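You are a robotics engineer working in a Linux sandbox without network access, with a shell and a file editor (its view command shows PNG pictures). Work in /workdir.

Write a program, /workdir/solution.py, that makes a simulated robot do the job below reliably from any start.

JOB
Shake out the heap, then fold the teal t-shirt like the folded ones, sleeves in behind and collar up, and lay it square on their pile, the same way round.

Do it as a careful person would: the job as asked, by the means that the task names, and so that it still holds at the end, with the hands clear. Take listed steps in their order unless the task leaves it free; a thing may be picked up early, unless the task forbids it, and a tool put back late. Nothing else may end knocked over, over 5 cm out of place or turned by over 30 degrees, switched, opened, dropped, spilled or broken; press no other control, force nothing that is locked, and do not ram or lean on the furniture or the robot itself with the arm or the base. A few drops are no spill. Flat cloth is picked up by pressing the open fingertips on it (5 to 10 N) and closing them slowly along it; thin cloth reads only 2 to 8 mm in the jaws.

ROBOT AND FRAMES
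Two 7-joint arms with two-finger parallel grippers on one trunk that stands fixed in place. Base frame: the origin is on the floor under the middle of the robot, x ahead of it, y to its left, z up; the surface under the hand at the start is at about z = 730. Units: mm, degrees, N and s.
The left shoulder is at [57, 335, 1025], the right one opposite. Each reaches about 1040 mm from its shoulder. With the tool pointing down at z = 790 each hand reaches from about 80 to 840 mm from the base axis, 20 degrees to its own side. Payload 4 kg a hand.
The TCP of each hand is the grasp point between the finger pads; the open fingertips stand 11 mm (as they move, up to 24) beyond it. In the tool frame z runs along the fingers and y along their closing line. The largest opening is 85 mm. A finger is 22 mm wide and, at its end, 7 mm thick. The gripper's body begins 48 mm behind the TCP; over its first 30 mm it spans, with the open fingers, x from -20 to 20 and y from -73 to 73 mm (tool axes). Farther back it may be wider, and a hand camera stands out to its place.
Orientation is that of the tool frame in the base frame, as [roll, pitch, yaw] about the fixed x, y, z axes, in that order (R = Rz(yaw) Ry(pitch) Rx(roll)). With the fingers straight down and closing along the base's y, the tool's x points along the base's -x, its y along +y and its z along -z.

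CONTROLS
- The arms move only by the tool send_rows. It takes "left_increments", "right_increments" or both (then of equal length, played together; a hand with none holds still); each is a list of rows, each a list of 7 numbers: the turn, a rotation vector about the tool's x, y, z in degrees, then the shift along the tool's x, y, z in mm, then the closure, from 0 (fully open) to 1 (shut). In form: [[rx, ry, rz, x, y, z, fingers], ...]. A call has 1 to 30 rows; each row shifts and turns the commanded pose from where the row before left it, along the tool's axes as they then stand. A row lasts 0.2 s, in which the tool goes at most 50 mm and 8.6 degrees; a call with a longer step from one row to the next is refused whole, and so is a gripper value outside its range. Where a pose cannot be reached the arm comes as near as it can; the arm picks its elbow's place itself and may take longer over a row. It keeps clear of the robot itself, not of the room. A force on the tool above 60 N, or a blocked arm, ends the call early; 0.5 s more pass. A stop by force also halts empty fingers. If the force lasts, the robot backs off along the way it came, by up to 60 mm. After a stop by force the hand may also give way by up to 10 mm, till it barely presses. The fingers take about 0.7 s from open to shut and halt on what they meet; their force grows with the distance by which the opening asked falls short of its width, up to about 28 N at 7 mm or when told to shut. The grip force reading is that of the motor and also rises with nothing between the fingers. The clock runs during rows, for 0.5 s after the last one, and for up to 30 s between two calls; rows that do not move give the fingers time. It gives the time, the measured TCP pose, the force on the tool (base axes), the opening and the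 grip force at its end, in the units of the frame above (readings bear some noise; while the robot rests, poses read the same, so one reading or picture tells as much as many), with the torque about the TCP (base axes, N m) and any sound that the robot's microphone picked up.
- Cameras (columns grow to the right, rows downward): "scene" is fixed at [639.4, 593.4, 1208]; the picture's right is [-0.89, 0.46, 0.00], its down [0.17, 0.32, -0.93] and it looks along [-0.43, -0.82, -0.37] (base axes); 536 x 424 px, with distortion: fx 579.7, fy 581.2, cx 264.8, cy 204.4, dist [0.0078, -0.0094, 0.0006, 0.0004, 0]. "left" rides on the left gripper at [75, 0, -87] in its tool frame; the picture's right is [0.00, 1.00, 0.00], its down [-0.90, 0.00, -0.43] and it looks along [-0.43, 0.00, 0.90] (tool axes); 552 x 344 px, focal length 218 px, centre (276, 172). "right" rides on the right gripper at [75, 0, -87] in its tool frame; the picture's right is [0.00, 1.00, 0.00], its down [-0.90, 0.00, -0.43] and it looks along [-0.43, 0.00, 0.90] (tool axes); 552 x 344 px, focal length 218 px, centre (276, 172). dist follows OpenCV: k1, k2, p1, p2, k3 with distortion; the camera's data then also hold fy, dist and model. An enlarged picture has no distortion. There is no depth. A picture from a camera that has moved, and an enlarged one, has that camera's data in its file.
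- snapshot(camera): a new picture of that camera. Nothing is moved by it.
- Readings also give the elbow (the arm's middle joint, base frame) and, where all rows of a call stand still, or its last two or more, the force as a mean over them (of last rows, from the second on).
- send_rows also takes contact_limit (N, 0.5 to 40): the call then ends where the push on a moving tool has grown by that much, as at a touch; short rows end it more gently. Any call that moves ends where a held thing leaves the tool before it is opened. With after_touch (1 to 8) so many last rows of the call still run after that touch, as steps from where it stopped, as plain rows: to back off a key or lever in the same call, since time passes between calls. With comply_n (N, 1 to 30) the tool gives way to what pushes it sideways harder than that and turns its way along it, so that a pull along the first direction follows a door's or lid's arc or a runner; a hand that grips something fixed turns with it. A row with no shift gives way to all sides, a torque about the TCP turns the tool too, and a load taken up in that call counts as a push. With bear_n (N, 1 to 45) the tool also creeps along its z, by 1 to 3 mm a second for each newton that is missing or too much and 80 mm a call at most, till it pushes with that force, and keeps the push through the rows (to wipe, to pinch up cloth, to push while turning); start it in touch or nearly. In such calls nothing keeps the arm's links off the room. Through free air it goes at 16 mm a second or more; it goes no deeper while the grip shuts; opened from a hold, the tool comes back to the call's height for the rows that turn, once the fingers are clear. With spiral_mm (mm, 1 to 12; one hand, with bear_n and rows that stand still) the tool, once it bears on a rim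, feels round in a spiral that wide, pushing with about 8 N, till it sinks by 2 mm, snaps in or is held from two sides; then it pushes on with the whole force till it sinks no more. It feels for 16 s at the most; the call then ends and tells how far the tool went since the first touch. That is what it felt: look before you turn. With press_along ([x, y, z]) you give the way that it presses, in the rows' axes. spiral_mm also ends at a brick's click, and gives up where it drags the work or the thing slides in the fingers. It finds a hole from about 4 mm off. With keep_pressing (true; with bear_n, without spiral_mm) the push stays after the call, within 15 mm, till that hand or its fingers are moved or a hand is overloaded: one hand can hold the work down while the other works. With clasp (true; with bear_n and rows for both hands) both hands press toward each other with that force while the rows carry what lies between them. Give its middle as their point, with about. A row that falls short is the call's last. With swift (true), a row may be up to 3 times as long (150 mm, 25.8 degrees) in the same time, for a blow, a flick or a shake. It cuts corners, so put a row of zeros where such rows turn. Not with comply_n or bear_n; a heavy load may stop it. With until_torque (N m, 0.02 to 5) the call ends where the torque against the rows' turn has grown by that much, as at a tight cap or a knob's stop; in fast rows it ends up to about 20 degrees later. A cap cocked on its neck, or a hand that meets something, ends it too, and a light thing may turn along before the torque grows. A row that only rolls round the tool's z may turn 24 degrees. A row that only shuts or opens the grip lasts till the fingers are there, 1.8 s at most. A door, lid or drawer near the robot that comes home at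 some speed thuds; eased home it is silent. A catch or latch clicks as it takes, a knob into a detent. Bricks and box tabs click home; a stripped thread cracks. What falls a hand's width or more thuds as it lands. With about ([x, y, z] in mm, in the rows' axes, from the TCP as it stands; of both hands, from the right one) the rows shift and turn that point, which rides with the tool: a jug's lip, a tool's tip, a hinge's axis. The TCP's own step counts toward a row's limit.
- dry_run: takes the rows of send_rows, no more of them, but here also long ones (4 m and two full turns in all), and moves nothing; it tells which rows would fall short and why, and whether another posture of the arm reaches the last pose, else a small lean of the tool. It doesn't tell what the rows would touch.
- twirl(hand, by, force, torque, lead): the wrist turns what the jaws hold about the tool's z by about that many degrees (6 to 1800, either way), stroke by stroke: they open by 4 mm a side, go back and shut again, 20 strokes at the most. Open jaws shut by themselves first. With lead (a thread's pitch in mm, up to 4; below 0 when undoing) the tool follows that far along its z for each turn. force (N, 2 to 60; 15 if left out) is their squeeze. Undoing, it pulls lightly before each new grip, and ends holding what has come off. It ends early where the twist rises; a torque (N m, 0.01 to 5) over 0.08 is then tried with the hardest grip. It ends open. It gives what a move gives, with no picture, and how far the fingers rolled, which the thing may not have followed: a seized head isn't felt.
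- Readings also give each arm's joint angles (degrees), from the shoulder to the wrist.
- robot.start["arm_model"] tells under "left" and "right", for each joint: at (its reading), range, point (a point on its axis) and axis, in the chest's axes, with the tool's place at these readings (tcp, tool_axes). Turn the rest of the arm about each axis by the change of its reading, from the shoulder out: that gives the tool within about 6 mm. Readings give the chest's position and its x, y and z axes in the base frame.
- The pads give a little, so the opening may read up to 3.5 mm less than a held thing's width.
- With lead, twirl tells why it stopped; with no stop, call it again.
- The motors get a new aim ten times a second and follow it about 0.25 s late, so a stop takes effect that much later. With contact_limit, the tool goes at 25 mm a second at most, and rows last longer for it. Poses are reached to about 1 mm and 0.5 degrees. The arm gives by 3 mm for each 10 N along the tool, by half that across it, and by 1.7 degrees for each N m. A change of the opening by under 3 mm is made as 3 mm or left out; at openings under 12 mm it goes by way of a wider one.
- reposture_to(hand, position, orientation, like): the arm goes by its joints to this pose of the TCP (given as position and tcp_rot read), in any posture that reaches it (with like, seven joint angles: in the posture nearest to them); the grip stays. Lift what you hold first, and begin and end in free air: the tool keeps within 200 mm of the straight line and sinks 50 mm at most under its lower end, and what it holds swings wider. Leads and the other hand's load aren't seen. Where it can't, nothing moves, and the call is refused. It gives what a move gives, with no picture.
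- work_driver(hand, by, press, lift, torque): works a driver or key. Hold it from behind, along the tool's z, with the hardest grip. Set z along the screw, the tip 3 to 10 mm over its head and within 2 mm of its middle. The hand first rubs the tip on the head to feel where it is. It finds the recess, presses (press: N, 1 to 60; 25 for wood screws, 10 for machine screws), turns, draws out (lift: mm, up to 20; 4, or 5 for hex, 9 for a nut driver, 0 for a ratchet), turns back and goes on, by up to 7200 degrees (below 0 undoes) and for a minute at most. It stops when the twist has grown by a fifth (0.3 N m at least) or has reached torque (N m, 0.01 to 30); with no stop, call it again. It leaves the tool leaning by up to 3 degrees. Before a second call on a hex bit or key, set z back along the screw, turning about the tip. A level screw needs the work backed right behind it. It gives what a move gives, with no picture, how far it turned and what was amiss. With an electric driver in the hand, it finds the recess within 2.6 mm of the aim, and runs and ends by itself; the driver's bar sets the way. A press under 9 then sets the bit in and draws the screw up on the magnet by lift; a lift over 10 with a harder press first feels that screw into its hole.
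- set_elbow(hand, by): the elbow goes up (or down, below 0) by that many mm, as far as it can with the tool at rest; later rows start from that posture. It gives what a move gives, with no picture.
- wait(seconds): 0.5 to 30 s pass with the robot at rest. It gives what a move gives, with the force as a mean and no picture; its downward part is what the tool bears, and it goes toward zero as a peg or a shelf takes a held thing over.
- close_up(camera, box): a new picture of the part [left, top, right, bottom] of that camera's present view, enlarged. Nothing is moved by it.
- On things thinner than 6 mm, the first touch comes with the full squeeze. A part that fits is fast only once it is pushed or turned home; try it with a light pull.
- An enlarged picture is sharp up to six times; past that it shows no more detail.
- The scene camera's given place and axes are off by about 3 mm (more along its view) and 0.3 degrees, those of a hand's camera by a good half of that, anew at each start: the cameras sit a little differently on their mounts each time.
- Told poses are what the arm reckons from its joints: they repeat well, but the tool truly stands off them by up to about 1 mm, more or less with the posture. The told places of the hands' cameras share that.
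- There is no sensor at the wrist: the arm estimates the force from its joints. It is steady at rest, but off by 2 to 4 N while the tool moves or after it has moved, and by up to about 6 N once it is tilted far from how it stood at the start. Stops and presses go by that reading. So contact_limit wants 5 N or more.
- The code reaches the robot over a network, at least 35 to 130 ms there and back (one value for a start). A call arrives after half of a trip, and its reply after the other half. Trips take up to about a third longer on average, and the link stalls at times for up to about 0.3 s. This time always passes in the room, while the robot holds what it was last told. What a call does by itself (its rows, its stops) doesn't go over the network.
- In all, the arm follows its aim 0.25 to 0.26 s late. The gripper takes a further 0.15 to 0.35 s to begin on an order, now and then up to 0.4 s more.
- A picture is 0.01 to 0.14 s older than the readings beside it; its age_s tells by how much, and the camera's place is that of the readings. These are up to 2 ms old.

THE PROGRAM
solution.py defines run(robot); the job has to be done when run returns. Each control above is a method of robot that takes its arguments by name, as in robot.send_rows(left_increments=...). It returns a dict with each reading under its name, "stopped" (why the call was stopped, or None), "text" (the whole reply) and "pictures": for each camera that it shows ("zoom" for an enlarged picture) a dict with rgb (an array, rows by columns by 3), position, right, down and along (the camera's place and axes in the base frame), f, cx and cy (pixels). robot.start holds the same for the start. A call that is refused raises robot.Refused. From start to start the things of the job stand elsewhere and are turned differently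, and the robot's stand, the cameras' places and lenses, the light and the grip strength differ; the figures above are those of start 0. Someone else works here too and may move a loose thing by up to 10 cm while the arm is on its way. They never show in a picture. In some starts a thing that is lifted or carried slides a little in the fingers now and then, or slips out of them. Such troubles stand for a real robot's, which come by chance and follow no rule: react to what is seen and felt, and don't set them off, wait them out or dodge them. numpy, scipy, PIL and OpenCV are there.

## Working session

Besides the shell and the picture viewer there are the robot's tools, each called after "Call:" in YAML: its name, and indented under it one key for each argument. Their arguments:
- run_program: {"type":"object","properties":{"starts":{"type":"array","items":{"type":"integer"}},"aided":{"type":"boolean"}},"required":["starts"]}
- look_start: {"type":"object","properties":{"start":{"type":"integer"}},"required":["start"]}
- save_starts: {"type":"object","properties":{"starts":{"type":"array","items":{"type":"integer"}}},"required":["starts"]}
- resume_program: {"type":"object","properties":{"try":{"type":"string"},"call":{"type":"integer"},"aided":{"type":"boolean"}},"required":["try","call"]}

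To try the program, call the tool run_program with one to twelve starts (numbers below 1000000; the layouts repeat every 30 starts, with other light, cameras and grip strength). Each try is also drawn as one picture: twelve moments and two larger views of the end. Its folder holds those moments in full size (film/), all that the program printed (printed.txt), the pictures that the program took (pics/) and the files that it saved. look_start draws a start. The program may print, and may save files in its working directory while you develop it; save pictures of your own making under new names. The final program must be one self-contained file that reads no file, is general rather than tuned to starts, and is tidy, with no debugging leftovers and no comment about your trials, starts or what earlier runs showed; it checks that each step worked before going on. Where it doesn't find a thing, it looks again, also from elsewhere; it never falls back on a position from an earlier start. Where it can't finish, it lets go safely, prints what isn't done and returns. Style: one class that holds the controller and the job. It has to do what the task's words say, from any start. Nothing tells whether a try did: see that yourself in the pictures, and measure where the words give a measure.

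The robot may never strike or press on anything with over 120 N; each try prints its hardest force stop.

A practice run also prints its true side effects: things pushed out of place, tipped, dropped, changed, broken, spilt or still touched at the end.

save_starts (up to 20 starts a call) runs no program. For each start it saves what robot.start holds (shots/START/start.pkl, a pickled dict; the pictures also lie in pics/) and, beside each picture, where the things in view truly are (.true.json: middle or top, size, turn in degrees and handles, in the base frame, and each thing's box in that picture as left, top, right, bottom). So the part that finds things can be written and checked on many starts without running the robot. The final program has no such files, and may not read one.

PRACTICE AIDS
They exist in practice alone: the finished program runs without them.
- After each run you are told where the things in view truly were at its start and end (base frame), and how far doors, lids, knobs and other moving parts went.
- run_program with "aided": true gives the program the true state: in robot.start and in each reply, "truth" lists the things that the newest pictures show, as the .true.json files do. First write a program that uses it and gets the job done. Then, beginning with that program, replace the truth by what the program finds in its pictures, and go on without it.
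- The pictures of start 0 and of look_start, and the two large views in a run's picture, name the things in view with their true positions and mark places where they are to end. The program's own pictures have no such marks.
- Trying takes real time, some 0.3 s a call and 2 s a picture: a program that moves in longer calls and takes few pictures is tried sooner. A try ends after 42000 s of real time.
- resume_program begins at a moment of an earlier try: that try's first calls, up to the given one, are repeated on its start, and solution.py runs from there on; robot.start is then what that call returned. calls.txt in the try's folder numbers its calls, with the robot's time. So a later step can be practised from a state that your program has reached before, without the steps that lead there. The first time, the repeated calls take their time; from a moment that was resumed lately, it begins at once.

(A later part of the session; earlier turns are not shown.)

```bash
cd /workdir; sed -n 1,420p src/main.py
```

```text
"""Shakes out a heaped t-shirt, folds it and lays it on the pile of folded ones.

Lengths are in mm and angles in degrees. A place on the table is the complex number x + iy.
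A place on a shirt is counted from its middle line at the armpits: real toward the collar,
imaginary to the side. A placement (origin, axis) turns the second into the first.
A hand's pose is [x, y, z, yaw, tilt x, tilt y, opening]: the place of its fingertips, the way
its camera stands out, the way its fingers lean from straight down, and the gap between them.
"""
import cv2
import numpy as np
from scipy import ndimage, stats
from scipy.interpolate import PchipInterpolator, interp1d
from scipy.spatial.distance import cdist
from scipy.spatial.transform import Rotation

LEFT, RIGHT = HANDS = ("left", "right")
SIDE = {LEFT: 1, RIGHT: -1}
SHOULDER = {LEFT: np.array([57.0, 335.0, 1025.0]), RIGHT: np.array([57.0, -335.0, 1025.0])}
UPPER_ARM, FOREARM, HAND, TIP = 421.0, 314.0, 334.0, 24.0
JAW = 40.0
FINGERS_IN_VIEW = np.array([(0, 325), (50, 264), (108, 254), (135, 234), (174, 193), (213, 193),
                            (213, 242), (190, 298), (276, 298), (276, 344), (0, 344)])

TABLE, PILE_TOP = 730.0, 766.0
NEAREST, RIGHTMOST, REACH = 215.0, -418.0, 922.0
CELL = 2.0
GRID = (110 + CELL * np.arange(445))[:, None] + 1j * (-540 + CELL * np.arange(665))

HEM, CUFF, COLLAR = -394 + 230j, 116 + 345j, 282 + 70j
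HALF_OUTLINE = np.array([HEM, 230j, -7 + 279j, CUFF, 222 + 174j, 250 + 136j, 268 + 84j, COLLAR, 264 + 40j])
PRINT = 35.0
SLEEVE_TOP = 205 + 200j
HALF_WIDTH, LENGTH = 139.0, 356.0
CREASE = COLLAR.real - LENGTH


def toward(angle):
    return np.exp(1j * np.radians(angle))


def heading(way):
    return np.angle(way, deg=True)


def unit(way):
    return way / (np.abs(way) + 1e-9)


def dot(a, b):
    return (a * np.conj(b)).real


def flat(point):
    return complex(point[0], point[1])


def wrap(angle, period=360.0):
    return (angle + period / 2) % period - period / 2


def on_side(place, side):
    return complex(place.real, side * place.imag)


def line_of(right, left):
    return 90 + wrap(heading(left - right) - 90)


def evenly(corners, step):
    """Points at even steps round a polygon."""
    corners = np.r_[corners, corners[0]]
    walked = np.r_[0, np.cumsum(np.abs(np.diff(corners)) + 1e-6)]
    return np.interp(np.arange(step / 2, walked[-1], step), walked, corners)


def outline(low=-np.inf, high=np.inf, end=-np.inf):
    """Points and outward normals round the shirt, folded in at two sides and at the hem's end."""
    corners = np.r_[HALF_OUTLINE, HALF_OUTLINE[::-1].conj()]
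    points = evenly(np.maximum(corners.real, end) + 1j * np.clip(corners.imag, low, high), 6)
    return points, 1j * unit(np.roll(points, -1) - np.roll(points, 1))


def cell(places):
    index = (np.asarray(places) - GRID[0, 0]) / CELL
    return np.array([index.real, index.imag])


def sample(field, places):
    return ndimage.map_coordinates(field, cell(np.atleast_1d(places)), order=1, mode="nearest")


def signed_distance(mask):
    """Distance to the edge of a region, below zero inside it."""
    steps = ndimage.distance_transform_edt(~mask) - ndimage.distance_transform_edt(mask)
    return ndimage.gaussian_filter(CELL * (steps - 0.5 * np.sign(steps)), 1)


def slope(field, places):
    return unit(sum(way * (sample(field, places + 4 * way) - sample(field, places - 4 * way)) for way in (1, 1j)))


def largest(mask):
    labels, count = ndimage.label(mask)
    return labels == 1 + np.argmax(np.bincount(labels.ravel())[1:]) if count else mask


def enclosed(places):
    corners = np.round(cell(places)[::-1].T).astype(np.int32)
    return cv2.fillPoly(np.zeros(GRID.shape, np.uint8), [corners], 1) > 0


def pixels_of(picture, places, z):
    """Where points at these places and heights show in a picture."""
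    rays = np.dstack(np.broadcast_arrays(places.real, places.imag, z)) - picture["position"]
    depth = np.maximum(rays @ picture["along"], 1)
    return np.float32(np.dstack([picture[centre] - 0.5 + picture["f"] * (rays @ picture[axis]) / depth
                                 for centre, axis in (("cx", "right"), ("cy", "down"))]))


class ShirtFolder:
    H0, W, UIN, LIFT, OVER, FAR, SPEED, WALK, TAUT, BACK, HELD = 300, 128, 50, 230, 25, 50, 300, 180, 12, 250, 22
    FIRST, HEMSPAN, INSET, THIN, EASE, SHAKES, REST, LATE, EARLY = 10, 412, 5, 3.0, 10, 3, 1, 10, -4

    def __init__(self, robot):
        self.robot = robot
        self.state = robot.start
        self.aim = {hand: self.start_pose(hand) for hand in HANDS}
        self.queue = []
        self.twist = {}
        self.pictures = []
        self.shirt = self.distance = self.ink = None
        self.pile = self.placement = None
        self.collar_way = 0j
        self.mishaps = self.lays = 0

    # ------------------------------------------------------------------ arms

    def position(self, hand):
        return self.state[hand + "_position"] + self.rotation(hand).apply([0, 0, TIP])

    def rotation(self, hand):
        return Rotation.from_euler("xyz", self.state[hand + "_tcp_rot"], degrees=True)

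    @staticmethod
    def outward(hand, place):
        return place - flat(SHOULDER[hand])

    def start_pose(self, hand):
        position = self.position(hand)
        near = heading(self.outward(hand, flat(position))) - SIDE[hand] * self.state[hand + "_joint angles"][6]
        yaw = heading(flat(self.rotation(hand).apply([1, 0, 0])))
        return np.array([*position, near + wrap(yaw - near), 0, 0, 85])

    def lean_range(self, hand, place, z):
        """The least and the greatest outward lean of the fingers with which the arm reaches a point."""
        lean = np.arange(-40.0, 130.0, 0.25)
        out = abs(self.outward(hand, place)) - HAND * np.sin(np.radians(lean))
        up = z - SHOULDER[hand][2] + HAND * np.cos(np.radians(lean))
        span = np.hypot(out, up)
        bend = np.arccos(np.clip((FOREARM ** 2 + span ** 2 - UPPER_ARM ** 2) / (2 * FOREARM * span), -1, 1))
        wrist = np.degrees(np.arctan2(up, out) - bend) - lean + 90
        excess = np.maximum.reduce([span - 718, 275 - span, 70 - out, 3 * (wrist - 105), 0 * lean])
        best = np.flatnonzero(excess <= excess.min())
        return lean[best[0]], lean[best[-1]]

    def frame(self, hand, pose):
        out, tilt = unit(self.outward(hand, flat(pose))), flat(pose[4:6])
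        tilt += out * (np.clip(dot(tilt, out), *self.lean_range(hand, flat(pose), pose[2])) - dot(tilt, out))
        return (Rotation.from_rotvec([tilt.imag, -tilt.real, 0], degrees=True)
                * Rotation.from_euler("xz", [180, pose[3]], degrees=True))

    def joints(self, hand, pose):
        """Where foot, shoulder, elbow, wrist and fingertips are when the elbow is at its highest."""
        shoulder, wrist = SHOULDER[hand], pose[:3] - self.frame(hand, pose).apply([0, 0, HAND])
        span = np.linalg.norm(wrist - shoulder)
        way = (wrist - shoulder) / span
        along = min((UPPER_ARM ** 2 + span ** 2 - FOREARM ** 2) / (2 * span), UPPER_ARM)
        up = ([0, 0, 1] - way[2] * way) / np.hypot(way[0], way[1])
        elbow = shoulder + along * way + np.sqrt(UPPER_ARM ** 2 - along ** 2) * up
        return np.array([[*shoulder[:2], TABLE], shoulder, elbow, wrist, pose[:3]])

    def go(self, poses):
        """Takes free hands to poses, each as soon as the other arm leaves it room."""
        self.send()
        waiting = [hand for hand, pose in poses.items() if np.abs(pose - self.aim[hand])[:6].max() > 1]
        waiting.sort(key=lambda hand: -self.clearance({**self.aim, hand: poses[hand]}))
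        for hand in waiting:
            try:
                self.reposture(hand, poses[hand])
            except self.robot.Refused:
                self.glide({hand: poses[hand]})
                self.send()

    def reposture(self, hand, pose):
        """Takes a free hand to a pose by its joints, with the elbow high and a little inward."""
        frame, (_, shoulder, elbow, wrist, tip) = self.frame(hand, pose), self.joints(hand, pose)
        out = unit(flat(wrist - shoulder))
        upper, fore, tool = (np.degrees(np.arctan2(dot(flat(link), out), link[2])) for link in (elbow - shoulder, wrist - elbow, tip - wrist))
        like = np.array([-SIDE[hand] * heading(out), upper, 8, wrap(fore - upper), 0, wrap(tool - fore), SIDE[hand] * (heading(out) - pose[3])])
        self.state = self.robot.reposture_to(hand=hand, position=(tip - frame.apply([0, 0, TIP])).tolist(), like=like.tolist(),
                                             orientation=frame.as_euler("xyz", degrees=True).tolist())
        self.aim = {**self.aim, hand: np.r_[pose[:6], self.aim[hand][6]]}

    def clearance(self, poses):
        """The least distance between the middle lines of the two arms."""
        share = np.linspace(0, 1, 8)[:, None, None]
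        arms = (self.joints(hand, pose) for hand, pose in poses.items())
        return cdist(*((arm[:-1] + share * np.diff(arm, axis=0)).reshape(-1, 3) for arm in arms)).min()

    def make_room(self, poses, level=False):
        """The poses with the hands leant so that the cameras and the arms are well apart.

        With level a hand leans only about the line along which its fingers close.
        """
        poses = {hand: pose.copy() for hand, pose in poses.items()}
        if len(poses) < 2:
            return poses
        gap = flat(poses[LEFT]) - flat(poses[RIGHT])
        for hand, pose in poses.items():
            if abs(gap) < 250 and SIDE[hand] * dot(toward(pose[3]), unit(gap)) < -0.5:
                pose[4:6] += 21 * np.cos(np.radians([pose[3], pose[3] - 90]))
        hand = min(poses, key=lambda hand: poses[hand][0])
        way = unit(self.outward(hand, flat(poses[hand])))
        if level:
            way = toward(poses[hand][3]) * np.sign(dot(way, toward(poses[hand][3])))
        for _ in range(9):
            if self.clearance(poses) > min(165, 0.9 * abs(gap)):
                break
            poses[hand][4:6] += 5 * way.real, 5 * way.imag
        return poses

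    def within_reach(self, hand, places):
        """Where a hand can pinch without its wrist meeting the side wall or its own foot."""
        out = np.abs(self.outward(hand, places))
        wrist = self.outward(hand, places).imag * np.maximum(280 / out, 1) + SHOULDER[hand][1]
        return (200 < out) & (out < REACH) & (np.real(places) > NEAREST) & (wrist > RIGHTMOST)

    def room_for_both(self, places):
        return self.clearance({hand: self.pose(hand, place, TABLE + 56) for hand, place in places.items()}) > 140

    def pose(self, hand, place=None, z=None, yaw=None, tilt=0j, opening=None):
        """The hand's aimed pose with the given parts changed."""
        place = flat(self.aim[hand]) if place is None else place
        given = [place.real, place.imag, z, yaw, tilt.real, tilt.imag, opening]
        return np.array([old if new is None else new for old, new in zip(self.aim[hand], given)], float)

    def pair(self, middle, line, span, z):
        """Poses of the two holding hands, the left one lying toward the heading line from the right one."""
        return self.make_room({hand: self.pose(hand, middle + SIDE[hand] * span / 2 * toward(line), z, line + self.twist[hand])
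                               for hand in HANDS})

    def held_line(self):
        left, right = flat(self.aim[LEFT]), flat(self.aim[RIGHT])
        return (left + right) / 2, line_of(right, left), abs(left - right)

    def glide(self, *stops, speed=600.0, ease=True):
        """Queues one even move through the stops, each a dict of poses by hand."""
        keys = [self.aim]
        for stop in stops:
            keys.append({**keys[-1], **stop})
        ways = {hand: interp1d(np.linspace(0, 1, len(keys)), [key[hand] for key in keys], axis=0) for hand in HANDS}
        share = np.linspace(0, 1, len(stops) * max(3, 24 // len(stops)) + 1)
        cost = np.full(len(share) - 1, 1e-4)
        for hand, way in ways.items():
            poses = way(share)
            frames = Rotation.concatenate([self.frame(hand, pose) for pose in poses])
            turns = np.degrees((frames[:-1].inv() * frames[1:]).magnitude())
            shifts = np.linalg.norm(np.diff(poses[:, :3], axis=0), axis=1)
            cost = np.maximum.reduce([cost, turns / (20 if speed > 200 else 7), shifts / (speed * 0.2)])
        total = np.r_[0, np.cumsum(cost)]
        rows = np.ones(max(1, int(np.ceil(total[-1] + ease - 0.05))))
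        rows[[0, -1]] = 0.5 if ease else 1.0
        for at in np.interp(np.cumsum(rows) / rows.sum() * total[-1], total, share):
            self.queue.append({hand: way(at) for hand, way in ways.items()})
        self.aim = keys[-1]

    def pause(self, rows):
        self.queue += [{hand: pose.copy() for hand, pose in self.aim.items()}] * rows

    def increments(self, hand, poses):
        frame, rows = self.rotation(hand), []
        position = np.array(self.state[hand + "_position"])
        for pose in poses:
            goal = self.frame(hand, pose)
            turn = (frame.inv() * goal).as_rotvec(degrees=True)
            shift = frame.inv().apply(pose[:3] - goal.apply([0, 0, TIP]) - position)
            turn *= min(1, 25 / max(np.linalg.norm(turn), 1e-9))
            shift *= min(1, 148 / max(np.linalg.norm(shift), 1e-9))
            rows.append([float(value) for value in (*turn, *shift, np.clip(1 - pose[6] / 85, 0, 1))])
            position, frame = position + frame.apply(shift), frame * Rotation.from_rotvec(turn, degrees=True)
        return rows

    def send(self, hands=HANDS, **options):
        """Plays the queued rows. A stop that was not asked for or a lost hold raises RuntimeError."""
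        while self.queue:
            batch, self.queue = self.queue[:30], self.queue[30:]
            rows = {hand + "_increments": self.increments(hand, [row[hand] for row in batch]) for hand in hands}
            steps = np.concatenate(list(rows.values()))
            if np.linalg.norm(steps[:, :3], axis=1).max() > 8.5 or np.linalg.norm(steps[:, 3:6], axis=1).max() > 49.5:
                rows["swift"] = True
            self.state = self.robot.send_rows(**rows, **options)
            if self.state["stopped"]:
                self.queue = []
                self.aim = dict(min(batch, key=lambda row: sum(np.linalg.norm(row[hand][:3] - self.position(hand)) for hand in hands)))
                self.settle()
                if "contact_limit" not in options:
                    raise RuntimeError(self.state["stopped"])
        self.check_hold()

    def settle(self):
        """Takes the places where the hands are as their aims."""
        self.aim = {hand: np.r_[self.position(hand), self.aim[hand][3:]] for hand in HANDS}

    def check_hold(self):
        for hand in self.twist:
            if self.state[hand + "_grip_width"] < 1.0:
                raise RuntimeError(f"the {hand} hand is empty")

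    # ------------------------------------------------------------------ gripping

    def level_grip(self, hand, place, yaw):
        """The nearest yaw, and the tilt, with which both fingertips reach the table at a place."""
        out = heading(self.outward(hand, place))
        lean = np.clip(0, *self.lean_range(hand, place, TABLE + 25))
        limit = max(55 - 1.5 * abs(lean), 0) if lean else 90
        off = np.clip(wrap(yaw - out, 180), -limit, limit)
        return yaw + off - wrap(yaw - out, 180), toward(out + off) * lean / np.cos(np.radians(off))

    def off_pile(self, places):
        """How far outside the pile's edges places lie, below zero on it."""
        places = (places - self.pile[0]) / self.pile[1] - CREASE - LENGTH / 2
        return np.maximum(np.abs(np.real(places)) - LENGTH / 2, np.abs(np.imag(places)) - HALF_WIDTH)

    def floor(self, place, margin=0.0):
        return PILE_TOP if self.off_pile(place) < margin else TABLE

    def grip_near(self, hand, place, yaw, radius=120, inset=10, track=None):
        """The place nearest to the given one where both fingertips come down on the shirt, and the yaw there.

        Their middles stay inset from the edge that they close along. With track the place is sought in that direction.
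        """
        yaw = self.level_grip(hand, place, yaw)[0]
        spots = GRID[self.shirt & (np.abs(GRID - place) < radius)]
        spots = spots[self.within_reach(hand, spots) & (np.abs(self.off_pile(spots) - 12) > 32)]
        for pad in np.add.outer([inset, -inset], [0.5j * JAW + 3j, -0.5j * JAW - 3j]).flat:
            spots = spots[sample(self.distance, spots + pad * toward(yaw)) < -3 * self.mishaps]
        if not len(spots):
            raise RuntimeError("there is no cloth to pinch")
        aside = 5 * np.abs(((spots - place) / track).imag) if track else 0
        return spots[np.argmin(np.abs(spots - place) + aside)], yaw

    def two_grips(self, right, left, turn=0.0, **options):
        """Grips near two places, closing across the line between them or turned from that, if the arms can take them."""
        line, places = line_of(right, left), {LEFT: left, RIGHT: right}
        try:
            grips = {hand: self.grip_near(hand, place, line + turn, **options) for hand, place in places.items()}
        except RuntimeError:
            return None
        return grips if abs(line - 90) < 112 and self.room_for_both({hand: grips[hand][0] for hand in HANDS}) else None

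    def choose_turns(self, stops):
        """Half turns of the hands that suit wrists and cameras at all stops, each of (place, yaw) by hand."""
        hands = list(stops[0])

        def strain(turns):
            rolls, worst = [], 0.0
            for stop in stops:
                cameras = []
                for hand, turn in zip(hands, turns):
                    place, yaw = stop[hand]
                    cameras.append(place + 75 * toward(yaw + turn))
                    rolls.append(abs(yaw + turn - heading(self.outward(hand, place))))
                    worst = max(worst, rolls[-1], -270 - cameras[-1].imag)
                if len(cameras) == 2:
                    worst = max(worst, 245 - abs(cameras[0] - cameras[1]))
            return max(worst, 130) + 0.1 * np.mean(rolls)

        return dict(zip(hands, min((180.0 * (np.array(turns) - 3) for turns in np.ndindex(*[7] * len(hands))), key=strain)))

    def pinch(self, grips, line=0.0, later=()):
        """Presses the open fingertips on the cloth and shuts them. grips: (place, yaw) by hand.

        later holds (middle, line, span) of the poses that the pair of hands will pass.
        """
        stops = [grips] + [{hand: (middle + SIDE[hand] * span / 2 * toward(turned), grips[hand][1] + turned - line) for hand in grips}
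                           for middle, turned, span in later]
        turns, down = self.choose_turns(stops), {}
        for hand, (place, yaw) in grips.items():
            down[hand] = self.pose(hand, place, self.floor(place) + 9, *self.level_grip(hand, place, yaw + turns[hand]), JAW)
        self.go(self.make_room({hand: np.r_[pose[:2], TABLE + 156, pose[3:]] for hand, pose in down.items()}))
        down = self.make_room(down, level=True)
        self.glide(down, speed=300)
        self.send()
        if any(np.linalg.norm(self.position(hand)[:2] - down[hand][:2]) > 12 for hand in grips):
            raise RuntimeError("the cloth is out of reach")
        self.twist.update({hand: down[hand][3] - line for hand in grips})
        lean = max(abs(flat(pose[4:6])) for pose in down.values())
        self.squeeze(list(grips), [JAW] * (3 + int(lean / 15)) + [0.8 * JAW, 0.6 * JAW, 0.4 * JAW, 0, 0, 0])
        weak = [hand for hand in grips if self.state[hand + "_finger_force"] < 10]
        if weak:
            self.squeeze(weak, [max(self.state[hand + "_grip_width"] for hand in weak) + 6] * 2 + [0, 0, 0])

    def squeeze(self, hands, openings):
        """Runs the fingers through these openings while they bear on the cloth."""
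        self.settle()
        rest = self.aim
        for step, opening in enumerate(openings):
            rub = {hand: 0.6 * (-1) ** step * toward(rest[hand][3]) for hand in hands}
            self.aim = {**rest, **{hand: rest[hand] + [rub[hand].real, rub[hand].imag, 0, 0, 0, 0, opening - rest[hand][6]] for hand in hands}}
            self.pause(1)
        self.send(hands, bear_n=8)
        self.settle()

    def release(self, sweep=0j, hands=None):
        """Queues opening the fingers, brushing them along by sweep and lifting them off the cloth."""
        hands = hands or list(self.twist)
        self.twist = {hand: twist for hand, twist in self.twist.items() if hand not in hands}
        self.set_fingers(hands, JAW)
        for shift, rise in ((0j, 1), (0j, 1), (sweep, 4)):
            self.glide({hand: self.pose(hand, flat(self.aim[hand]) + shift, self.aim[hand][2] + rise) for hand in hands}, speed=150, ease=False)
```

```bash
cd /workdir; sed -n 420,860p src/main.py
```

```text
            self.glide({hand: self.pose(hand, flat(self.aim[hand]) + shift, self.aim[hand][2] + rise) for hand in hands}, speed=150, ease=False)
        self.glide({hand: self.pose(hand, z=self.aim[hand][2] + 130) for hand in hands}, speed=400, ease=False)

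    def put_down(self):
        """Lowers whatever is still held to the table and lets go of it."""
        self.queue = []
        hands, self.twist, self.collar_way = list(self.twist), {}, 0j
        self.settle()
        self.glide({hand: self.pose(hand, z=PILE_TOP + 66) for hand in hands if self.aim[hand][2] > PILE_TOP + 66}, speed=400)
        self.release(hands=hands or HANDS)

    # ------------------------------------------------------------------ seeing

    def look_pose(self, hand, aside):
        place = 420 + 1j * SIDE[hand] * aside
        out = self.outward(hand, place)
        return self.pose(hand, place, 1318, heading(out), 25 * unit(out))

    def set_fingers(self, hands, opening):
        self.aim = {**self.aim, **{hand: np.r_[self.aim[hand][:6], opening] for hand in hands}}
        self.pause(2)

    def look(self, hands=HANDS, aside=175):
        """Raises the hands, takes their pictures and finds the shirt in them."""
        self.go({hand: self.look_pose(hand, aside) for hand in hands})
        if any(self.aim[hand][6] < 85 for hand in hands):
            self.set_fingers(hands, 85)
            self.send()
        self.pictures = [self.robot.snapshot(camera=hand)["pictures"][hand] for hand in hands]
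        self.find_shirt(TABLE + 4)

    def colours(self, z):
        """Maps, at a height, of where all cameras see the shirt's teal, the pile's purple and a print."""
        fingers = [FINGERS_IN_VIEW, FINGERS_IN_VIEW * [-1, 1] + [552, 0]]
        clear = cv2.fillPoly(np.ones(self.pictures[0]["rgb"].shape[:2], np.float32), fingers, 0)
        shares = np.full((3, *GRID.shape), np.inf)
        for picture in self.pictures:
            pixels = pixels_of(picture, GRID, z)
            seen = cv2.remap(clear, pixels, None, cv2.INTER_LINEAR) > 0.99
            rgb = cv2.GaussianBlur(cv2.remap(np.float32(picture["rgb"]), pixels, None, cv2.INTER_LINEAR), (0, 0), 1)
            brightness = rgb.sum(2)
            table = seen & (brightness > np.percentile(brightness[seen], 55))
            red, green, blue = np.moveaxis(rgb / np.median(rgb[table], 0), 2, 0)
            contrast = np.array([(green - red) / 0.085, (blue - green) / 0.14, (red - blue) / 0.25])
            shares = np.where(seen, np.minimum(shares, contrast), shares)
        return np.isfinite(shares) & (shares > 1)

    def find_shirt(self, z):
        teal, purple, ink = self.colours(z)
        teal = ndimage.binary_opening(teal)
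        if teal.sum() * CELL ** 2 < 8000:
            raise RuntimeError("the shirt is not in view")
        labels = ndimage.label(ink)[0]
        rims = [np.bincount(labels[ndimage.binary_dilation(cloth, iterations=6)], minlength=labels.max() + 1) for cloth in (teal, purple)]
        self.ink = ink & (rims[0] > rims[1])[labels]
        self.shirt = ndimage.binary_fill_holes(largest(ndimage.binary_closing(teal | self.ink, iterations=4)))
        self.distance = signed_distance(self.shirt)

    def find_pile(self):
        """Updates the placement of the pile's top shirt, unless too little of it shows."""
        top = ndimage.binary_fill_holes(largest(ndimage.binary_opening(self.colours(PILE_TOP - 6)[1], iterations=2)))
        if top.sum() * CELL ** 2 > 1.6 * HALF_WIDTH * LENGTH:
            self.pile = self.fit(signed_distance(top), outline(-HALF_WIDTH + 2, HALF_WIDTH - 2, CREASE + 4))

    @staticmethod
    def refine(distance, shape, placement):
        """Draws an outline onto the nearest edges. Gives its placement and the length that then matches."""
        (points, normals), (origin, axis) = shape, placement
        for reach in (24, 18, 14, 10, 8, 6, 6, 6):
            places = origin + axis * points
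            gaps, ways = sample(distance, places), slope(distance, places)
            weights = np.exp(-(gaps / reach) ** 2 / 2) * (dot(ways, axis * normals) > 0.85)
            rates = np.c_[ways.real, ways.imag, dot(ways, 1j * axis * points) / 300]
            step = -np.linalg.solve(rates.T @ (weights[:, None] * rates) + 0.5 * np.eye(3), rates.T @ (weights * gaps))
            origin, axis = origin + flat(step), axis * np.exp(1j * step[2] / 300)
        return (origin, axis), 6 * weights.sum()

    def fit(self, distance, shape, way=0j):
        """The placement at which an outline follows most of a region's edge and leaves least of it out.

        Its axis is sought near way, if that is given.
        """
        edge = GRID[np.abs(distance) < 1][::3]
        points, normals = shape[0][::2], shape[1][::2]
        middle, turns = edge.mean(), heading(slope(distance, edge)[:, None] / normals)
        votes = np.zeros((90, 120, 120), np.float32)
        for change in (-2, -1, 0, 1, 2):
            turn = (np.round(turns / 4).astype(int) + change) % 90
            origin = (edge[:, None] - toward(4 * turn) * points - middle) / 10 + 60.5 + 60.5j
            np.add.at(votes, (turn, *(np.clip(part, 0, 119).astype(int) for part in (origin.real, origin.imag))), 1)
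        votes = ndimage.gaussian_filter(votes, (0.5, 0.9, 0.9), mode="wrap")
        votes[dot(toward(4 * np.arange(90)), way) < 0.7 * abs(way)] = 0
        peaks = np.argwhere((votes == ndimage.maximum_filter(votes, 5, mode="wrap")) & (votes > 0))
        results = []
        for turn, row, column in peaks[np.argsort(-votes[tuple(peaks.T)])[:30]]:
            (origin, axis), matched = self.refine(distance, shape, (middle + 10 * complex(row - 60, column - 60), toward(4 * turn)))
            left_out = ((distance < -6) & ~enclosed(origin + axis * points)).sum() * CELL ** 2
            results.append((matched - left_out / 50, (origin, axis)))
        return max(results, key=lambda result: result[0])[1]

    def on_shirt(self, places):
        return self.placement[0] + self.placement[1] * places

    def cloth(self, placement):
        """The places that the shirt covers, counted as on a shirt at this placement."""
        return (GRID[self.shirt] - placement[0]) / placement[1]

    def misfit(self, shape):
        """By how much the shirt falls short of each point of an outline, and how far it sticks out of it."""
        places = self.on_shirt(shape[0])
        return sample(self.distance, places), signed_distance(enclosed(places))[self.shirt].max()

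    def face_up(self):
        return (self.ink & (np.abs(GRID - self.on_shirt(PRINT)) < 85)).sum() * CELL ** 2 > 3000

    def find_collar(self):
        """The collar's two tips and a place on each shoulder, if the collar shows on the shirt's edge."""
        pixels = max(cv2.findContours(np.uint8(self.shirt), cv2.RETR_EXTERNAL, cv2.CHAIN_APPROX_NONE)[0], key=len)[:, 0]
        rim = evenly(ndimage.gaussian_filter1d(GRID[pixels[:, 1], pixels[:, 0]], 1, mode="wrap"), 2)
        bend = heading((np.roll(rim, -11) - rim) / (rim - np.roll(rim, 11)))
        tips = np.flatnonzero((bend == ndimage.maximum_filter1d(bend, 17, mode="wrap")) & (bend > 25))
        best, least = None, 11.0
        for first in tips:
            for last in [tip for tip in np.r_[tips, tips + len(rim)] if 48 < tip - first < 95]:
                chord = rim[last % len(rim)] - rim[first]
                walk = (rim.take(range(first - 38, last + 39), mode="wrap") - rim[first]) / unit(chord)
                neck = walk[38:-38]
                curve = np.clip(4 * neck.real * (1 - neck.real / abs(chord)) / abs(chord), 0, 1) ** 0.8
                sag = curve @ neck.imag / (curve @ curve + 1e-9)
                falls = heading(np.array([-walk[0].conj(), walk[-1] - abs(chord)]))
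                errors = np.r_[(abs(chord) - 143) / 16, (sag - 16) / 8, np.std(neck.imag - sag * curve) / 2.5, (falls - 28) / 17]
                chest = rim[first] + chord / 2 + 120j * unit(chord)
                if errors @ errors < least and sample(self.distance, chest)[0] < -45:
                    best, least = (first, last), errors @ errors
        if best is None:
            return None
        shoulders = []
        for tip, step in zip(best, (-1, 1)):
            bends = np.abs(bend.take(tip + step * np.arange(25, self.WALK // 2), mode="wrap"))
            shoulders.append(tip + step * (25 + np.argmax(np.r_[bends > 35, True])))
        return rim.take(best, mode="wrap"), rim.take(shoulders, mode="wrap")

    def edge_at(self, side, along):
        """How far from its middle line the shirt ends on one side, at these places along it."""
        cloth = self.cloth(self.placement)
        return np.array([(side * cloth.imag[np.abs(cloth.real - place) < 3]).max(initial=0) for place in along])

    def straight_edge(self, side, start, end):
        """The line that one side follows, as its distance from the middle line and its slant, and how far the side strays from it."""
        along = np.arange(start, end, 12)
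        edge = self.edge_at(side, along)
        slant, width = stats.siegelslopes(edge, along)
        return width, side * slant, np.abs(edge - width - slant * along).max()

    # ------------------------------------------------------------------ shaking out

    def hang_and_trail(self, height):
        """Lifts the shirt in the right hand, shakes it and draws it out on the table, up to a height of the hand.

        Gives its loose tip, the heading in which that points and the length from the hand to it.
        """
        top, end = 680 + 130j, 330 - 390j
        self.glide({RIGHT: self.pose(RIGHT, z=TABLE + 176)},
                   {RIGHT: self.pose(RIGHT, top, 1516, heading(self.outward(RIGHT, top)))}, speed=550)
        for shift, z in ((-40j, 1426), (0, 1516), (-40j, 1426), (0, 1516)):
            self.glide({RIGHT: self.pose(RIGHT, top + shift, z)}, ease=False)
        self.pause(2)
        self.glide({RIGHT: self.pose(RIGHT, end, TABLE + height, heading(self.outward(RIGHT, end)))}, speed=400)
        self.look([LEFT], 380)
        cloth = GRID[self.shirt]
        tip = cloth[np.argmax(dot(cloth, top - end))]
        return tip, heading(top - end), abs(tip - end) + 0.55 * height

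    def lay_by_diagonal(self):
        """Hangs the shirt from its lowest tip till it hangs from corner to corner, and lays it down by these."""
        middle, self.lays, self.collar_way = GRID[self.shirt].mean(), 0, 0j
        cloth = GRID[self.shirt & (self.distance < -12) & self.within_reach(RIGHT, GRID) & (self.off_pile(GRID) > 45)]
        tip = cloth[np.argmax(np.abs(cloth - middle))] if len(cloth) else middle
        self.go({LEFT: self.look_pose(LEFT, 380)})
        self.pinch({RIGHT: self.grip_near(RIGHT, tip, heading(middle - tip), 400)})
        tip, way, length = self.hang_and_trail(86)
        for _ in range(4):
            self.release()
            self.pinch({RIGHT: self.grip_near(RIGHT, tip, way)})
            tip, way, length = self.hang_and_trail(206)
            if length > 640:
                break
        self.pinch({LEFT: self.grip_near(LEFT, tip, way)}, way, [(450 + 0j, 100, 700)])
        self.twist[RIGHT] = self.aim[RIGHT][3] - way
        self.hang_and_lay(400 - 405j, 100, 440, length - 60, 800)

    def hang_and_lay(self, end, line, drop, span, longest=None, sweep=0.0):
        """Lifts the shirt in both hands, shakes it and lays it down across the table, the right hand ending at end.

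        The cloth hangs by drop. With longest the hands feel for the span, up to that, at which it is taut.
        """
        away, top = toward(line - 90) * np.sign(600 - end.real), TABLE + drop + 16
        start = end + (longest or span) / 2 * toward(line) + away * (drop + 25)
        self.carry(start - 90 * away, line, span, top)
        if longest:
            self.send()
            self.settle()
            self.glide(self.pair(start - 90 * away, line, longest, top), speed=50, ease=False)
            self.send(contact_limit=6)
            span = self.held_line()[2] - self.EASE
        for back, dip in ((180, 50), (70, 0), (180, 50))[:self.SHAKES]:
            self.glide(self.pair(start - back * away, line, span, top - dip), ease=False)
        self.glide(self.pair(start, line, span, top), speed=450, ease=False)
        self.pause(self.REST)
        middle = end + span / 2 * toward(line)
        stops = [self.pair(middle + back * away, line, span + self.LATE, TABLE + rise) for back, rise in ((26, 30), (0, 9))]
        for stop in stops:
            stop[LEFT][2] += self.floor(flat(stops[1][LEFT]), 35) - TABLE
        self.glide(*stops, speed=400)
        self.release(-sweep * away)

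    def carry(self, middle, line, span, z):
        """Queues lifting the pair of hands and swinging them round to a pose."""
        start, (middle0, line0, span0) = dict(self.aim), self.held_line()
        stops = []
        for share in np.linspace(0, 1, 9)[1:]:
            across = share ** 1.5
            stop = self.pair(middle0 + across * (middle - middle0), line0 + across * (line - line0), span0 + share * (span - span0), z)
            for hand, pose in stop.items():
                pose[2] += (1 - share) * (start[hand][2] - z)
                pose[3] += (1 - share) * (start[hand][3] - line0 - self.twist[hand])
            stops.append(stop)
        self.glide(*stops, speed=500)

    def take(self, grips, later, span, pinch=None):
        """Pinches the shirt at two grips. Gives the span nearest to the wanted one that suits them."""
        (pinch or self.pinch)(grips, line_of(grips[RIGHT][0], grips[LEFT][0]), [(middle, line, span) for middle, line in later])
        self.lays += 1
        return np.clip(span, *(self.held_line()[2] + np.array([-40, 70]))) + self.EARLY

    def lay_by(self, grips, end, line, drop, span, sweep=0.0, pinch=None):
        """Takes the shirt at two grips and lays it down anew."""
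        middle = end + span / 2 * toward(line)
        span = self.take(grips, [(middle + along * np.sign(600 - end.real), line) for along in (0, drop)], span, pinch)
        self.hang_and_lay(end, line, drop, span, sweep=sweep)

    def clear_of_pile(self, end, line, span):
        """Moves the right hand's last place to the right till the left hand ends beside the pile."""
        ends = end - 10j * np.arange(16)
        return ends[np.argmax(np.r_[self.off_pile(ends + span * toward(line))[:-1] > 50, True])]

    def corner(self, corner):
        """The tip of the cloth that stands for a corner of the fitted outline."""
        cloth = GRID[self.shirt]
        offsets = cloth - self.on_shirt(corner)
        return cloth[np.argmax(dot(offsets, self.placement[1] * unit(corner + 80)) - 0.3 * np.abs(offsets))]

    def turns_face_up(self, right, left):
        """Whether the shirt, held at these places and laid down toward the robot, comes to lie face up."""
        return self.face_up() == (dot(self.on_shirt(-60) - right, -1j * (left - right)) > 0)

    def shows_print(self, middle, line, top):
        """Whether the scene camera sees the print on the shirt that hangs below this line."""
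        self.send()
        picture = self.robot.snapshot(camera="scene")["pictures"]["scene"]
        along, down = np.meshgrid(np.arange(-200, 200, 4), np.arange(40, 400, 4))
        rgb = cv2.remap(np.float32(picture["rgb"]), pixels_of(picture, middle + along * toward(line), top - down), None, cv2.INTER_LINEAR)
        area = ((rgb[..., 0] > 2 * rgb[..., 2]) & (rgb[..., 0] > 50)).sum() * 4 ** 2
        self.note(f"print area {area}")
        return area > 1200

    def lay_by_shoulders(self, shoulders):
        """Hangs the shirt from its shoulders, sees where its front is and lays it down with that up."""
        grips = self.two_grips(*sorted(shoulders, key=np.imag))
        if not grips:
            return False
        near, middle, far, top = 250 - 110j, 490 - 110j, 870 - 110j, TABLE + 596
        sight = heading(flat(self.robot.start["pictures"]["scene"]["position"]) - middle)
        line = sight + (38 if sight < 90 else -38)
        span = self.take(grips, [(middle, line), (near, 90), (far, 90)], abs(grips[LEFT][0] - grips[RIGHT][0]) + 12)
        self.carry(middle, line, span, top)
        front_is_far = self.shows_print(middle, line, top) == (line > sight)
        self.hang_and_lay((near if front_is_far else far) - 0.5j * span, 90, 580, span)
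        self.collar_way = -1 + 0j if front_is_far else 1 + 0j
        return True

    def lay_by_hem(self):
        """Hangs the shirt from the corners of its hem and lays it down in the direction that brings it face up."""
        right, left = sorted((self.corner(on_side(HEM, side)) for side in (1, -1)), key=np.imag)
        grips = self.two_grips(right, left, 90, inset=self.INSET)
        if not grips or abs(left - right) < 300:
            return False
        if self.turns_face_up(right, left):
            self.lay_by(grips, self.clear_of_pile(232 - 215j, 78, 440), 78, 660, self.HEMSPAN, 20)
            self.collar_way = toward(-12)
        else:
            self.lay_by(grips, 925 - 250j, 97, 650, self.HEMSPAN, 20)
            self.collar_way = toward(187)
        return True

    def shake_out(self):
        """Takes a step toward an open shirt that lies face up, or makes the first fold. Gives the step to take next."""
        collar, shape = self.find_collar(), outline()
        self.placement = self.fit(self.distance, shape, self.collar_way)
        gaps, beyond = self.misfit(shape)
        body = (np.abs(gaps[shape[0].real < -30]) < 25).mean()
        if body > 0.6 and beyond < 90 and self.lays < 6:
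            if collar and self.face_up() and self.fold_first_side(collar[0].mean()):
                return self.fold_second_side
            if self.lay_by_hem():
                return self.shake_out
        if self.lays < 4:
            if collar and self.lay_by_shoulders(collar[1]):
                return self.shake_out
            if (np.abs(gaps) < 12).mean() > 0.25 and beyond < 200 and self.lay_by_hem():
                return self.shake_out
        return self.lay_heap_out()

    # ------------------------------------------------------------------ folding

    def fold_grips(self, width):
        """Grips at both ends of a fold line, the right hand's at the shoulder."""
        ends = [self.on_shirt(along + 1j * width) for along in (275, HEM.real - 30)]
        return self.two_grips(*ends, inset=self.INSET, track=self.placement[1])

    def pinch_fold(self, grips, line, later):
        """Pinches both ends of a fold line, and the hem anew and across its edge if only its upper layer came along."""
        self.pinch(grips, line, later)
        for _ in range(2):
            if self.state[LEFT + "_grip_width"] < self.THIN:
                self.release(hands=[LEFT])
                self.pinch({LEFT: (grips[LEFT][0], line + 90)}, line, later)

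    def fold_first_side(self, neck):
        """Hangs the face-up shirt from a fold line and lays it down with that side under it, if it lies smooth enough."""
        along = np.arange(HEM.real + 50, HEM.real + 170, 15)
        widths = [np.median(self.edge_at(side, along)) for side in (1, -1)]
        hem = self.on_shirt(HEM.real + 0.5j * (widths[0] - widths[1]))
        if sum(widths) < 440 - 10 * self.lays or abs(neck - self.on_shirt(COLLAR.real)) > 45:
            return False
        axis = unit(neck - hem)
        self.placement = (neck - COLLAR.real * axis, axis)
        grips = self.fold_grips(-self.W)
        length = abs(grips[LEFT][0] - grips[RIGHT][0]) if grips else 0
        self.note(f"first: widths {np.round(widths)} length {length:.0f}")
        if not 600 - 12 * self.lays < length < 665:
            return False
        self.lay_by(grips, 450 - 400j, 90, self.W + CUFF.imag, np.clip(636, length, length + 15) + self.FIRST, 30, self.pinch_fold)
        self.collar_way = -1j
        return True

    def square_up(self, middle, slant):
        """Puts the placement's middle line at this distance from where it was, and at this slant."""
        self.placement = (self.on_shirt(1j * middle), self.placement[1] * unit(1 + 1j * slant))

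    def fold_second_side(self):
        """Lifts the far fold line till the side beyond it hangs, and lays it back with that side under it."""
        shape = outline(-self.W - 4)
        self.placement = self.fit(self.distance, shape, self.collar_way)
        self.misfit(shape)
        width, slant, stray = self.straight_edge(-1, HEM.real + 30, 215)
        self.square_up(self.W + 4 - width, slant)
        collar, (origin, axis) = self.find_collar(), self.placement
        neck = ((collar[0].mean() - origin) / axis).imag if collar else 0
        self.note(f"second: width {width:.0f} stray {stray:.0f} neck {neck:.0f} {bool(collar)}")
        grips = self.fold_grips(self.W + np.clip(2 * neck, -8, 8))
        if stray > 30 or abs(neck) > 30 or not self.face_up() or not grips:
            return self.lay_heap_out()
        line = line_of(grips[RIGHT][0], grips[LEFT][0])
        self.pinch_fold(grips, line, [(self.on_shirt(-60 - 90j), line, 600)])
        (middle, line, span), inward = self.held_line(), -1j * axis
        self.glide(*(self.pair(middle + shift * inward, line, span + self.TAUT, TABLE + rise) for shift, rise in ((30, 25), (225, 230))), speed=350)
        self.pause(1)
        self.glide(*(self.pair(middle + shift * inward, line, span + self.TAUT, TABLE + rise) for shift, rise in ((35, 30), (14, 8))), speed=300)
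        self.release(-30 * inward)
        return self.lay_on_pile

    def lay_on_pile(self):
        """Lifts the strip at its crease, so that it doubles, and draws it onto the pile with the collar trailing."""
        shape = outline(-self.W - 4, self.W + 4)
        self.placement = self.fit(self.distance, shape, self.collar_way)
        self.misfit(shape)
        widths, slants, strays = zip(*(self.straight_edge(side, HEM.real + 30, 215) for side in (1, -1)))
        self.square_up((widths[0] - widths[1]) / 2, np.mean(slants))
        crease = self.cloth(self.placement).real.max() - LENGTH
        self.note(f"strip: widths {np.round(widths)} slants {np.round(slants, 3)} strays {np.round(strays)} crease {crease:.0f}")
        if max(strays) > 35 or abs(sum(widths) - 2 * self.W - 8) > 40 or not self.face_up():
            return self.lay_heap_out()
        axis, (origin, way) = self.placement[1], self.pile
        line, final, span = heading(axis) + 90, heading(way) + 90, sum(widths) - 2 * self.UIN
        middle, held = self.on_shirt(crease), CREASE + self.HELD
        grips = {hand: (middle + SIDE[hand] * span / 2 * toward(line), line) for hand in HANDS}
        run_in = np.array([340 - 120j + self.FAR, 260 - 10j + self.FAR + 1j * self.OVER, 130 + 0.7j * self.OVER, 0])
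        places = np.r_[middle + self.BACK * axis, middle + (self.BACK - 170) * axis, origin + way * (held + run_in)]
        heights = [TABLE + self.H0, TABLE + self.LIFT, *(PILE_TOP + np.array([self.LIFT, self.LIFT, 50 + 0.3 * self.LIFT, 18]))]
        keys = np.c_[places.real, places.imag, [line, line, final - 35, final - 5, final, final], heights]
        walked = np.r_[0, np.cumsum(np.hypot(np.abs(np.diff(places)), np.diff(heights)))]
        path = PchipInterpolator(walked, keys)(np.linspace(0, walked[-1], 25))
        self.pinch(grips, line, [(flat(key), key[2], span) for key in path[::6]])
        self.glide(self.pair(middle + self.BACK / 14 * axis, line, span + 6, TABLE + 25), self.pair(flat(path[0]), line, span + 6, path[0][3]), speed=300)
        self.glide(*(self.pair(flat(key), key[2], span + 6, key[3]) for key in path), speed=self.SPEED)
        self.release(-30 * way)
        return self.check_pile

    def check_pile(self):
        self.look([LEFT], self.pile[0].imag)
        self.find_shirt(PILE_TOP + 8)
        self.placement = self.pile
        along = np.linspace(CREASE + 20, 225, 8)
        cloth = self.cloth(self.pile)
        self.note(f"pile: x {cloth.real.min() - CREASE:.0f} {cloth.real.max() - COLLAR.real:.0f} R {np.round(self.edge_at(-1, along))} L {np.round(self.edge_at(1, along))}")
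        self.misfit(outline(-HALF_WIDTH, HALF_WIDTH, CREASE))
        return None

    def note(self, text):
        pass

    # ------------------------------------------------------------------ the job

    def work(self):
        step, trouble = self.lay_heap_out, "it ran out of tries"
        for _ in range(MOST_STEPS):
            try:
                self.look()
                self.find_pile()
                step, self.mishaps = step(), 0
            except (RuntimeError, self.robot.Refused) as error:
                trouble, self.mishaps = str(error), self.mishaps + 1
                self.put_down()
                if self.mishaps > 2:
                    step, self.mishaps = self.lay_heap_out, 1
            if step is None:
                return
        self.send()
        print(f"The shirt is not folded on the pile: {trouble}.")

    def lay_heap_out(self):
        self.lay_by_diagonal()
        return self.shake_out


MOST_STEPS = 22


def run(robot):
    ShirtFolder(robot).work()
```

```bash
cd /workdir; ls sim; cat sim/st.py; cat sim/par.sh; cat sim/piles.json; nproc
```

```text
cloth.py
f4.py
film3.py
free.py
go.py
heaps
jit.py
one.py
par.sh
piles.json
robot.py
sh.py
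st.py
t1.py
t2.py
three.py
two.py
uu.py
x1.py
x2.py
from three import *
def run(n,par={},cloth={},layers=None,ims=None):
    "from a cached strip on"
    for k,v in {**BASE,**par}.items(): setattr(G['Var'],k,v)
    name=f"/workdir/sim/heaps/strip{n}_{cloth.get('bend',9)}_{par.get('KEY','')}.pkl"
    def prep(r,s):
        if not os.path.exists(name):
            r.lay_flat(np.array([630,-140])+r.rs.uniform(-10,10,2),-12+r.rs.uniform(-3,3),True); s.collar_way=1+0j; step=s.shake_out
            for k in range(2):
                s.look(); s.find_pile(); step=step(); s.send(); r.wait(1)
            print('   made',step==s.lay_on_pile,r.profile(r.where([0,-40])[:2],-90)); pickle.dump(r.c.x,open(name,'wb'))
        r.c.set(pickle.load(open(name,'rb'))); r.quiet=0; r.wait(.5); s.collar_way=-1j; step=getattr(s,par.get('STEP','lay_on_pile')); r.on=1
        for k in range(par.get('STEPS',2)):
            s.look(); s.find_pile(); r.layers=layers if k==0 else None
            try: step=step()
            except RuntimeError as e: print('  X',e); s.put_down()
            s.send(); r.wait(1); last=step==s.check_pile
            ims.append(shot(r,r.pile if last else r.c.x.mean(0),f'{n} {list(par.values())} {list(cloth.values())} {layers}',520 if last else 430))
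            if last: print(' ',n,r.profile(),list(par.values()),list(cloth.values()),layers); break
        for w in r.warn[:3]: print('    ',w[:150])
    return episode(n,prep=prep,heap=False,film=FILM,cloth=cloth)
FILM=False
if __name__=='__main__':
    ims=[]
    for a in eval(sys.argv[1]): run(*a,ims=ims)
    tile(ims,sys.argv[2],int(os.environ.get('COLS',6)),310)
#!/bin/bash
# par.sh script listA listB
cd /workdir/sim; export Q=1
python3 $1 "$2" /workdir/tmp/b.png > /workdir/tmp/o0 2>&1 &
python3 $1 "$3" /workdir/tmp/c.png > /workdir/tmp/o1 2>&1; wait; (head -22 /workdir/tmp/o0; head -22 /workdir/tmp/o1) | cut -c1-200
cd ..; python3 -c "
import cv2,numpy as np
a,b=cv2.imread('tmp/b.png'),cv2.imread('tmp/c.png'); w=max(a.shape[1],b.shape[1])
cv2.imwrite('tmp/a.png',np.vstack([np.pad(i,((0,0),(0,w-i.shape[1]),(0,0))) for i in (a,b)]))"
{"0": [466.0, 400.0, 4.0], "1": [446.0, 415.0, 4.0], "2": [512.0, 457.0, -5.0], "3": [389.0, 443.0, 1.0], "4": [419.0, 481.0, -1.0], "5": [476.0, 394.0, -18.0], "6": [457.0, 441.0, 14.0], "7": [463.0, 459.0, -13.0], "8": [425.0, 383.0, 5.0], "10": [474.0, 523.0, 22.0], "11": [459.0, 427.0, 1.0], "12": [477.0, 464.0, -3.0], "13": [432.0, 460.0, 7.0], "14": [507.0, 475.0, 20.0], "15": [494.0, 388.0, 2.0], "16": [430.0, 422.0, 8.0], "17": [458.0, 455.0, 15.0], "18": [506.0, 417.0, 20.0], "19": [406.0, 495.0, 4.0], "20": [516.0, 516.0, 20.0], "21": [462.0, 501.0, -6.0], "22": [475.0, 404.0, -12.0], "23": [457.0, 446.0, -11.0], "24": [469.0, 419.0, -14.0], "25": [513.0, 521.0, -8.0], "26": [474.0, 443.0, -15.0], "27": [491.0, 498.0, -1.0], "28": [464.0, 526.0, 10.0], "29": [474.0, 487.0, 17.0]}2
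```

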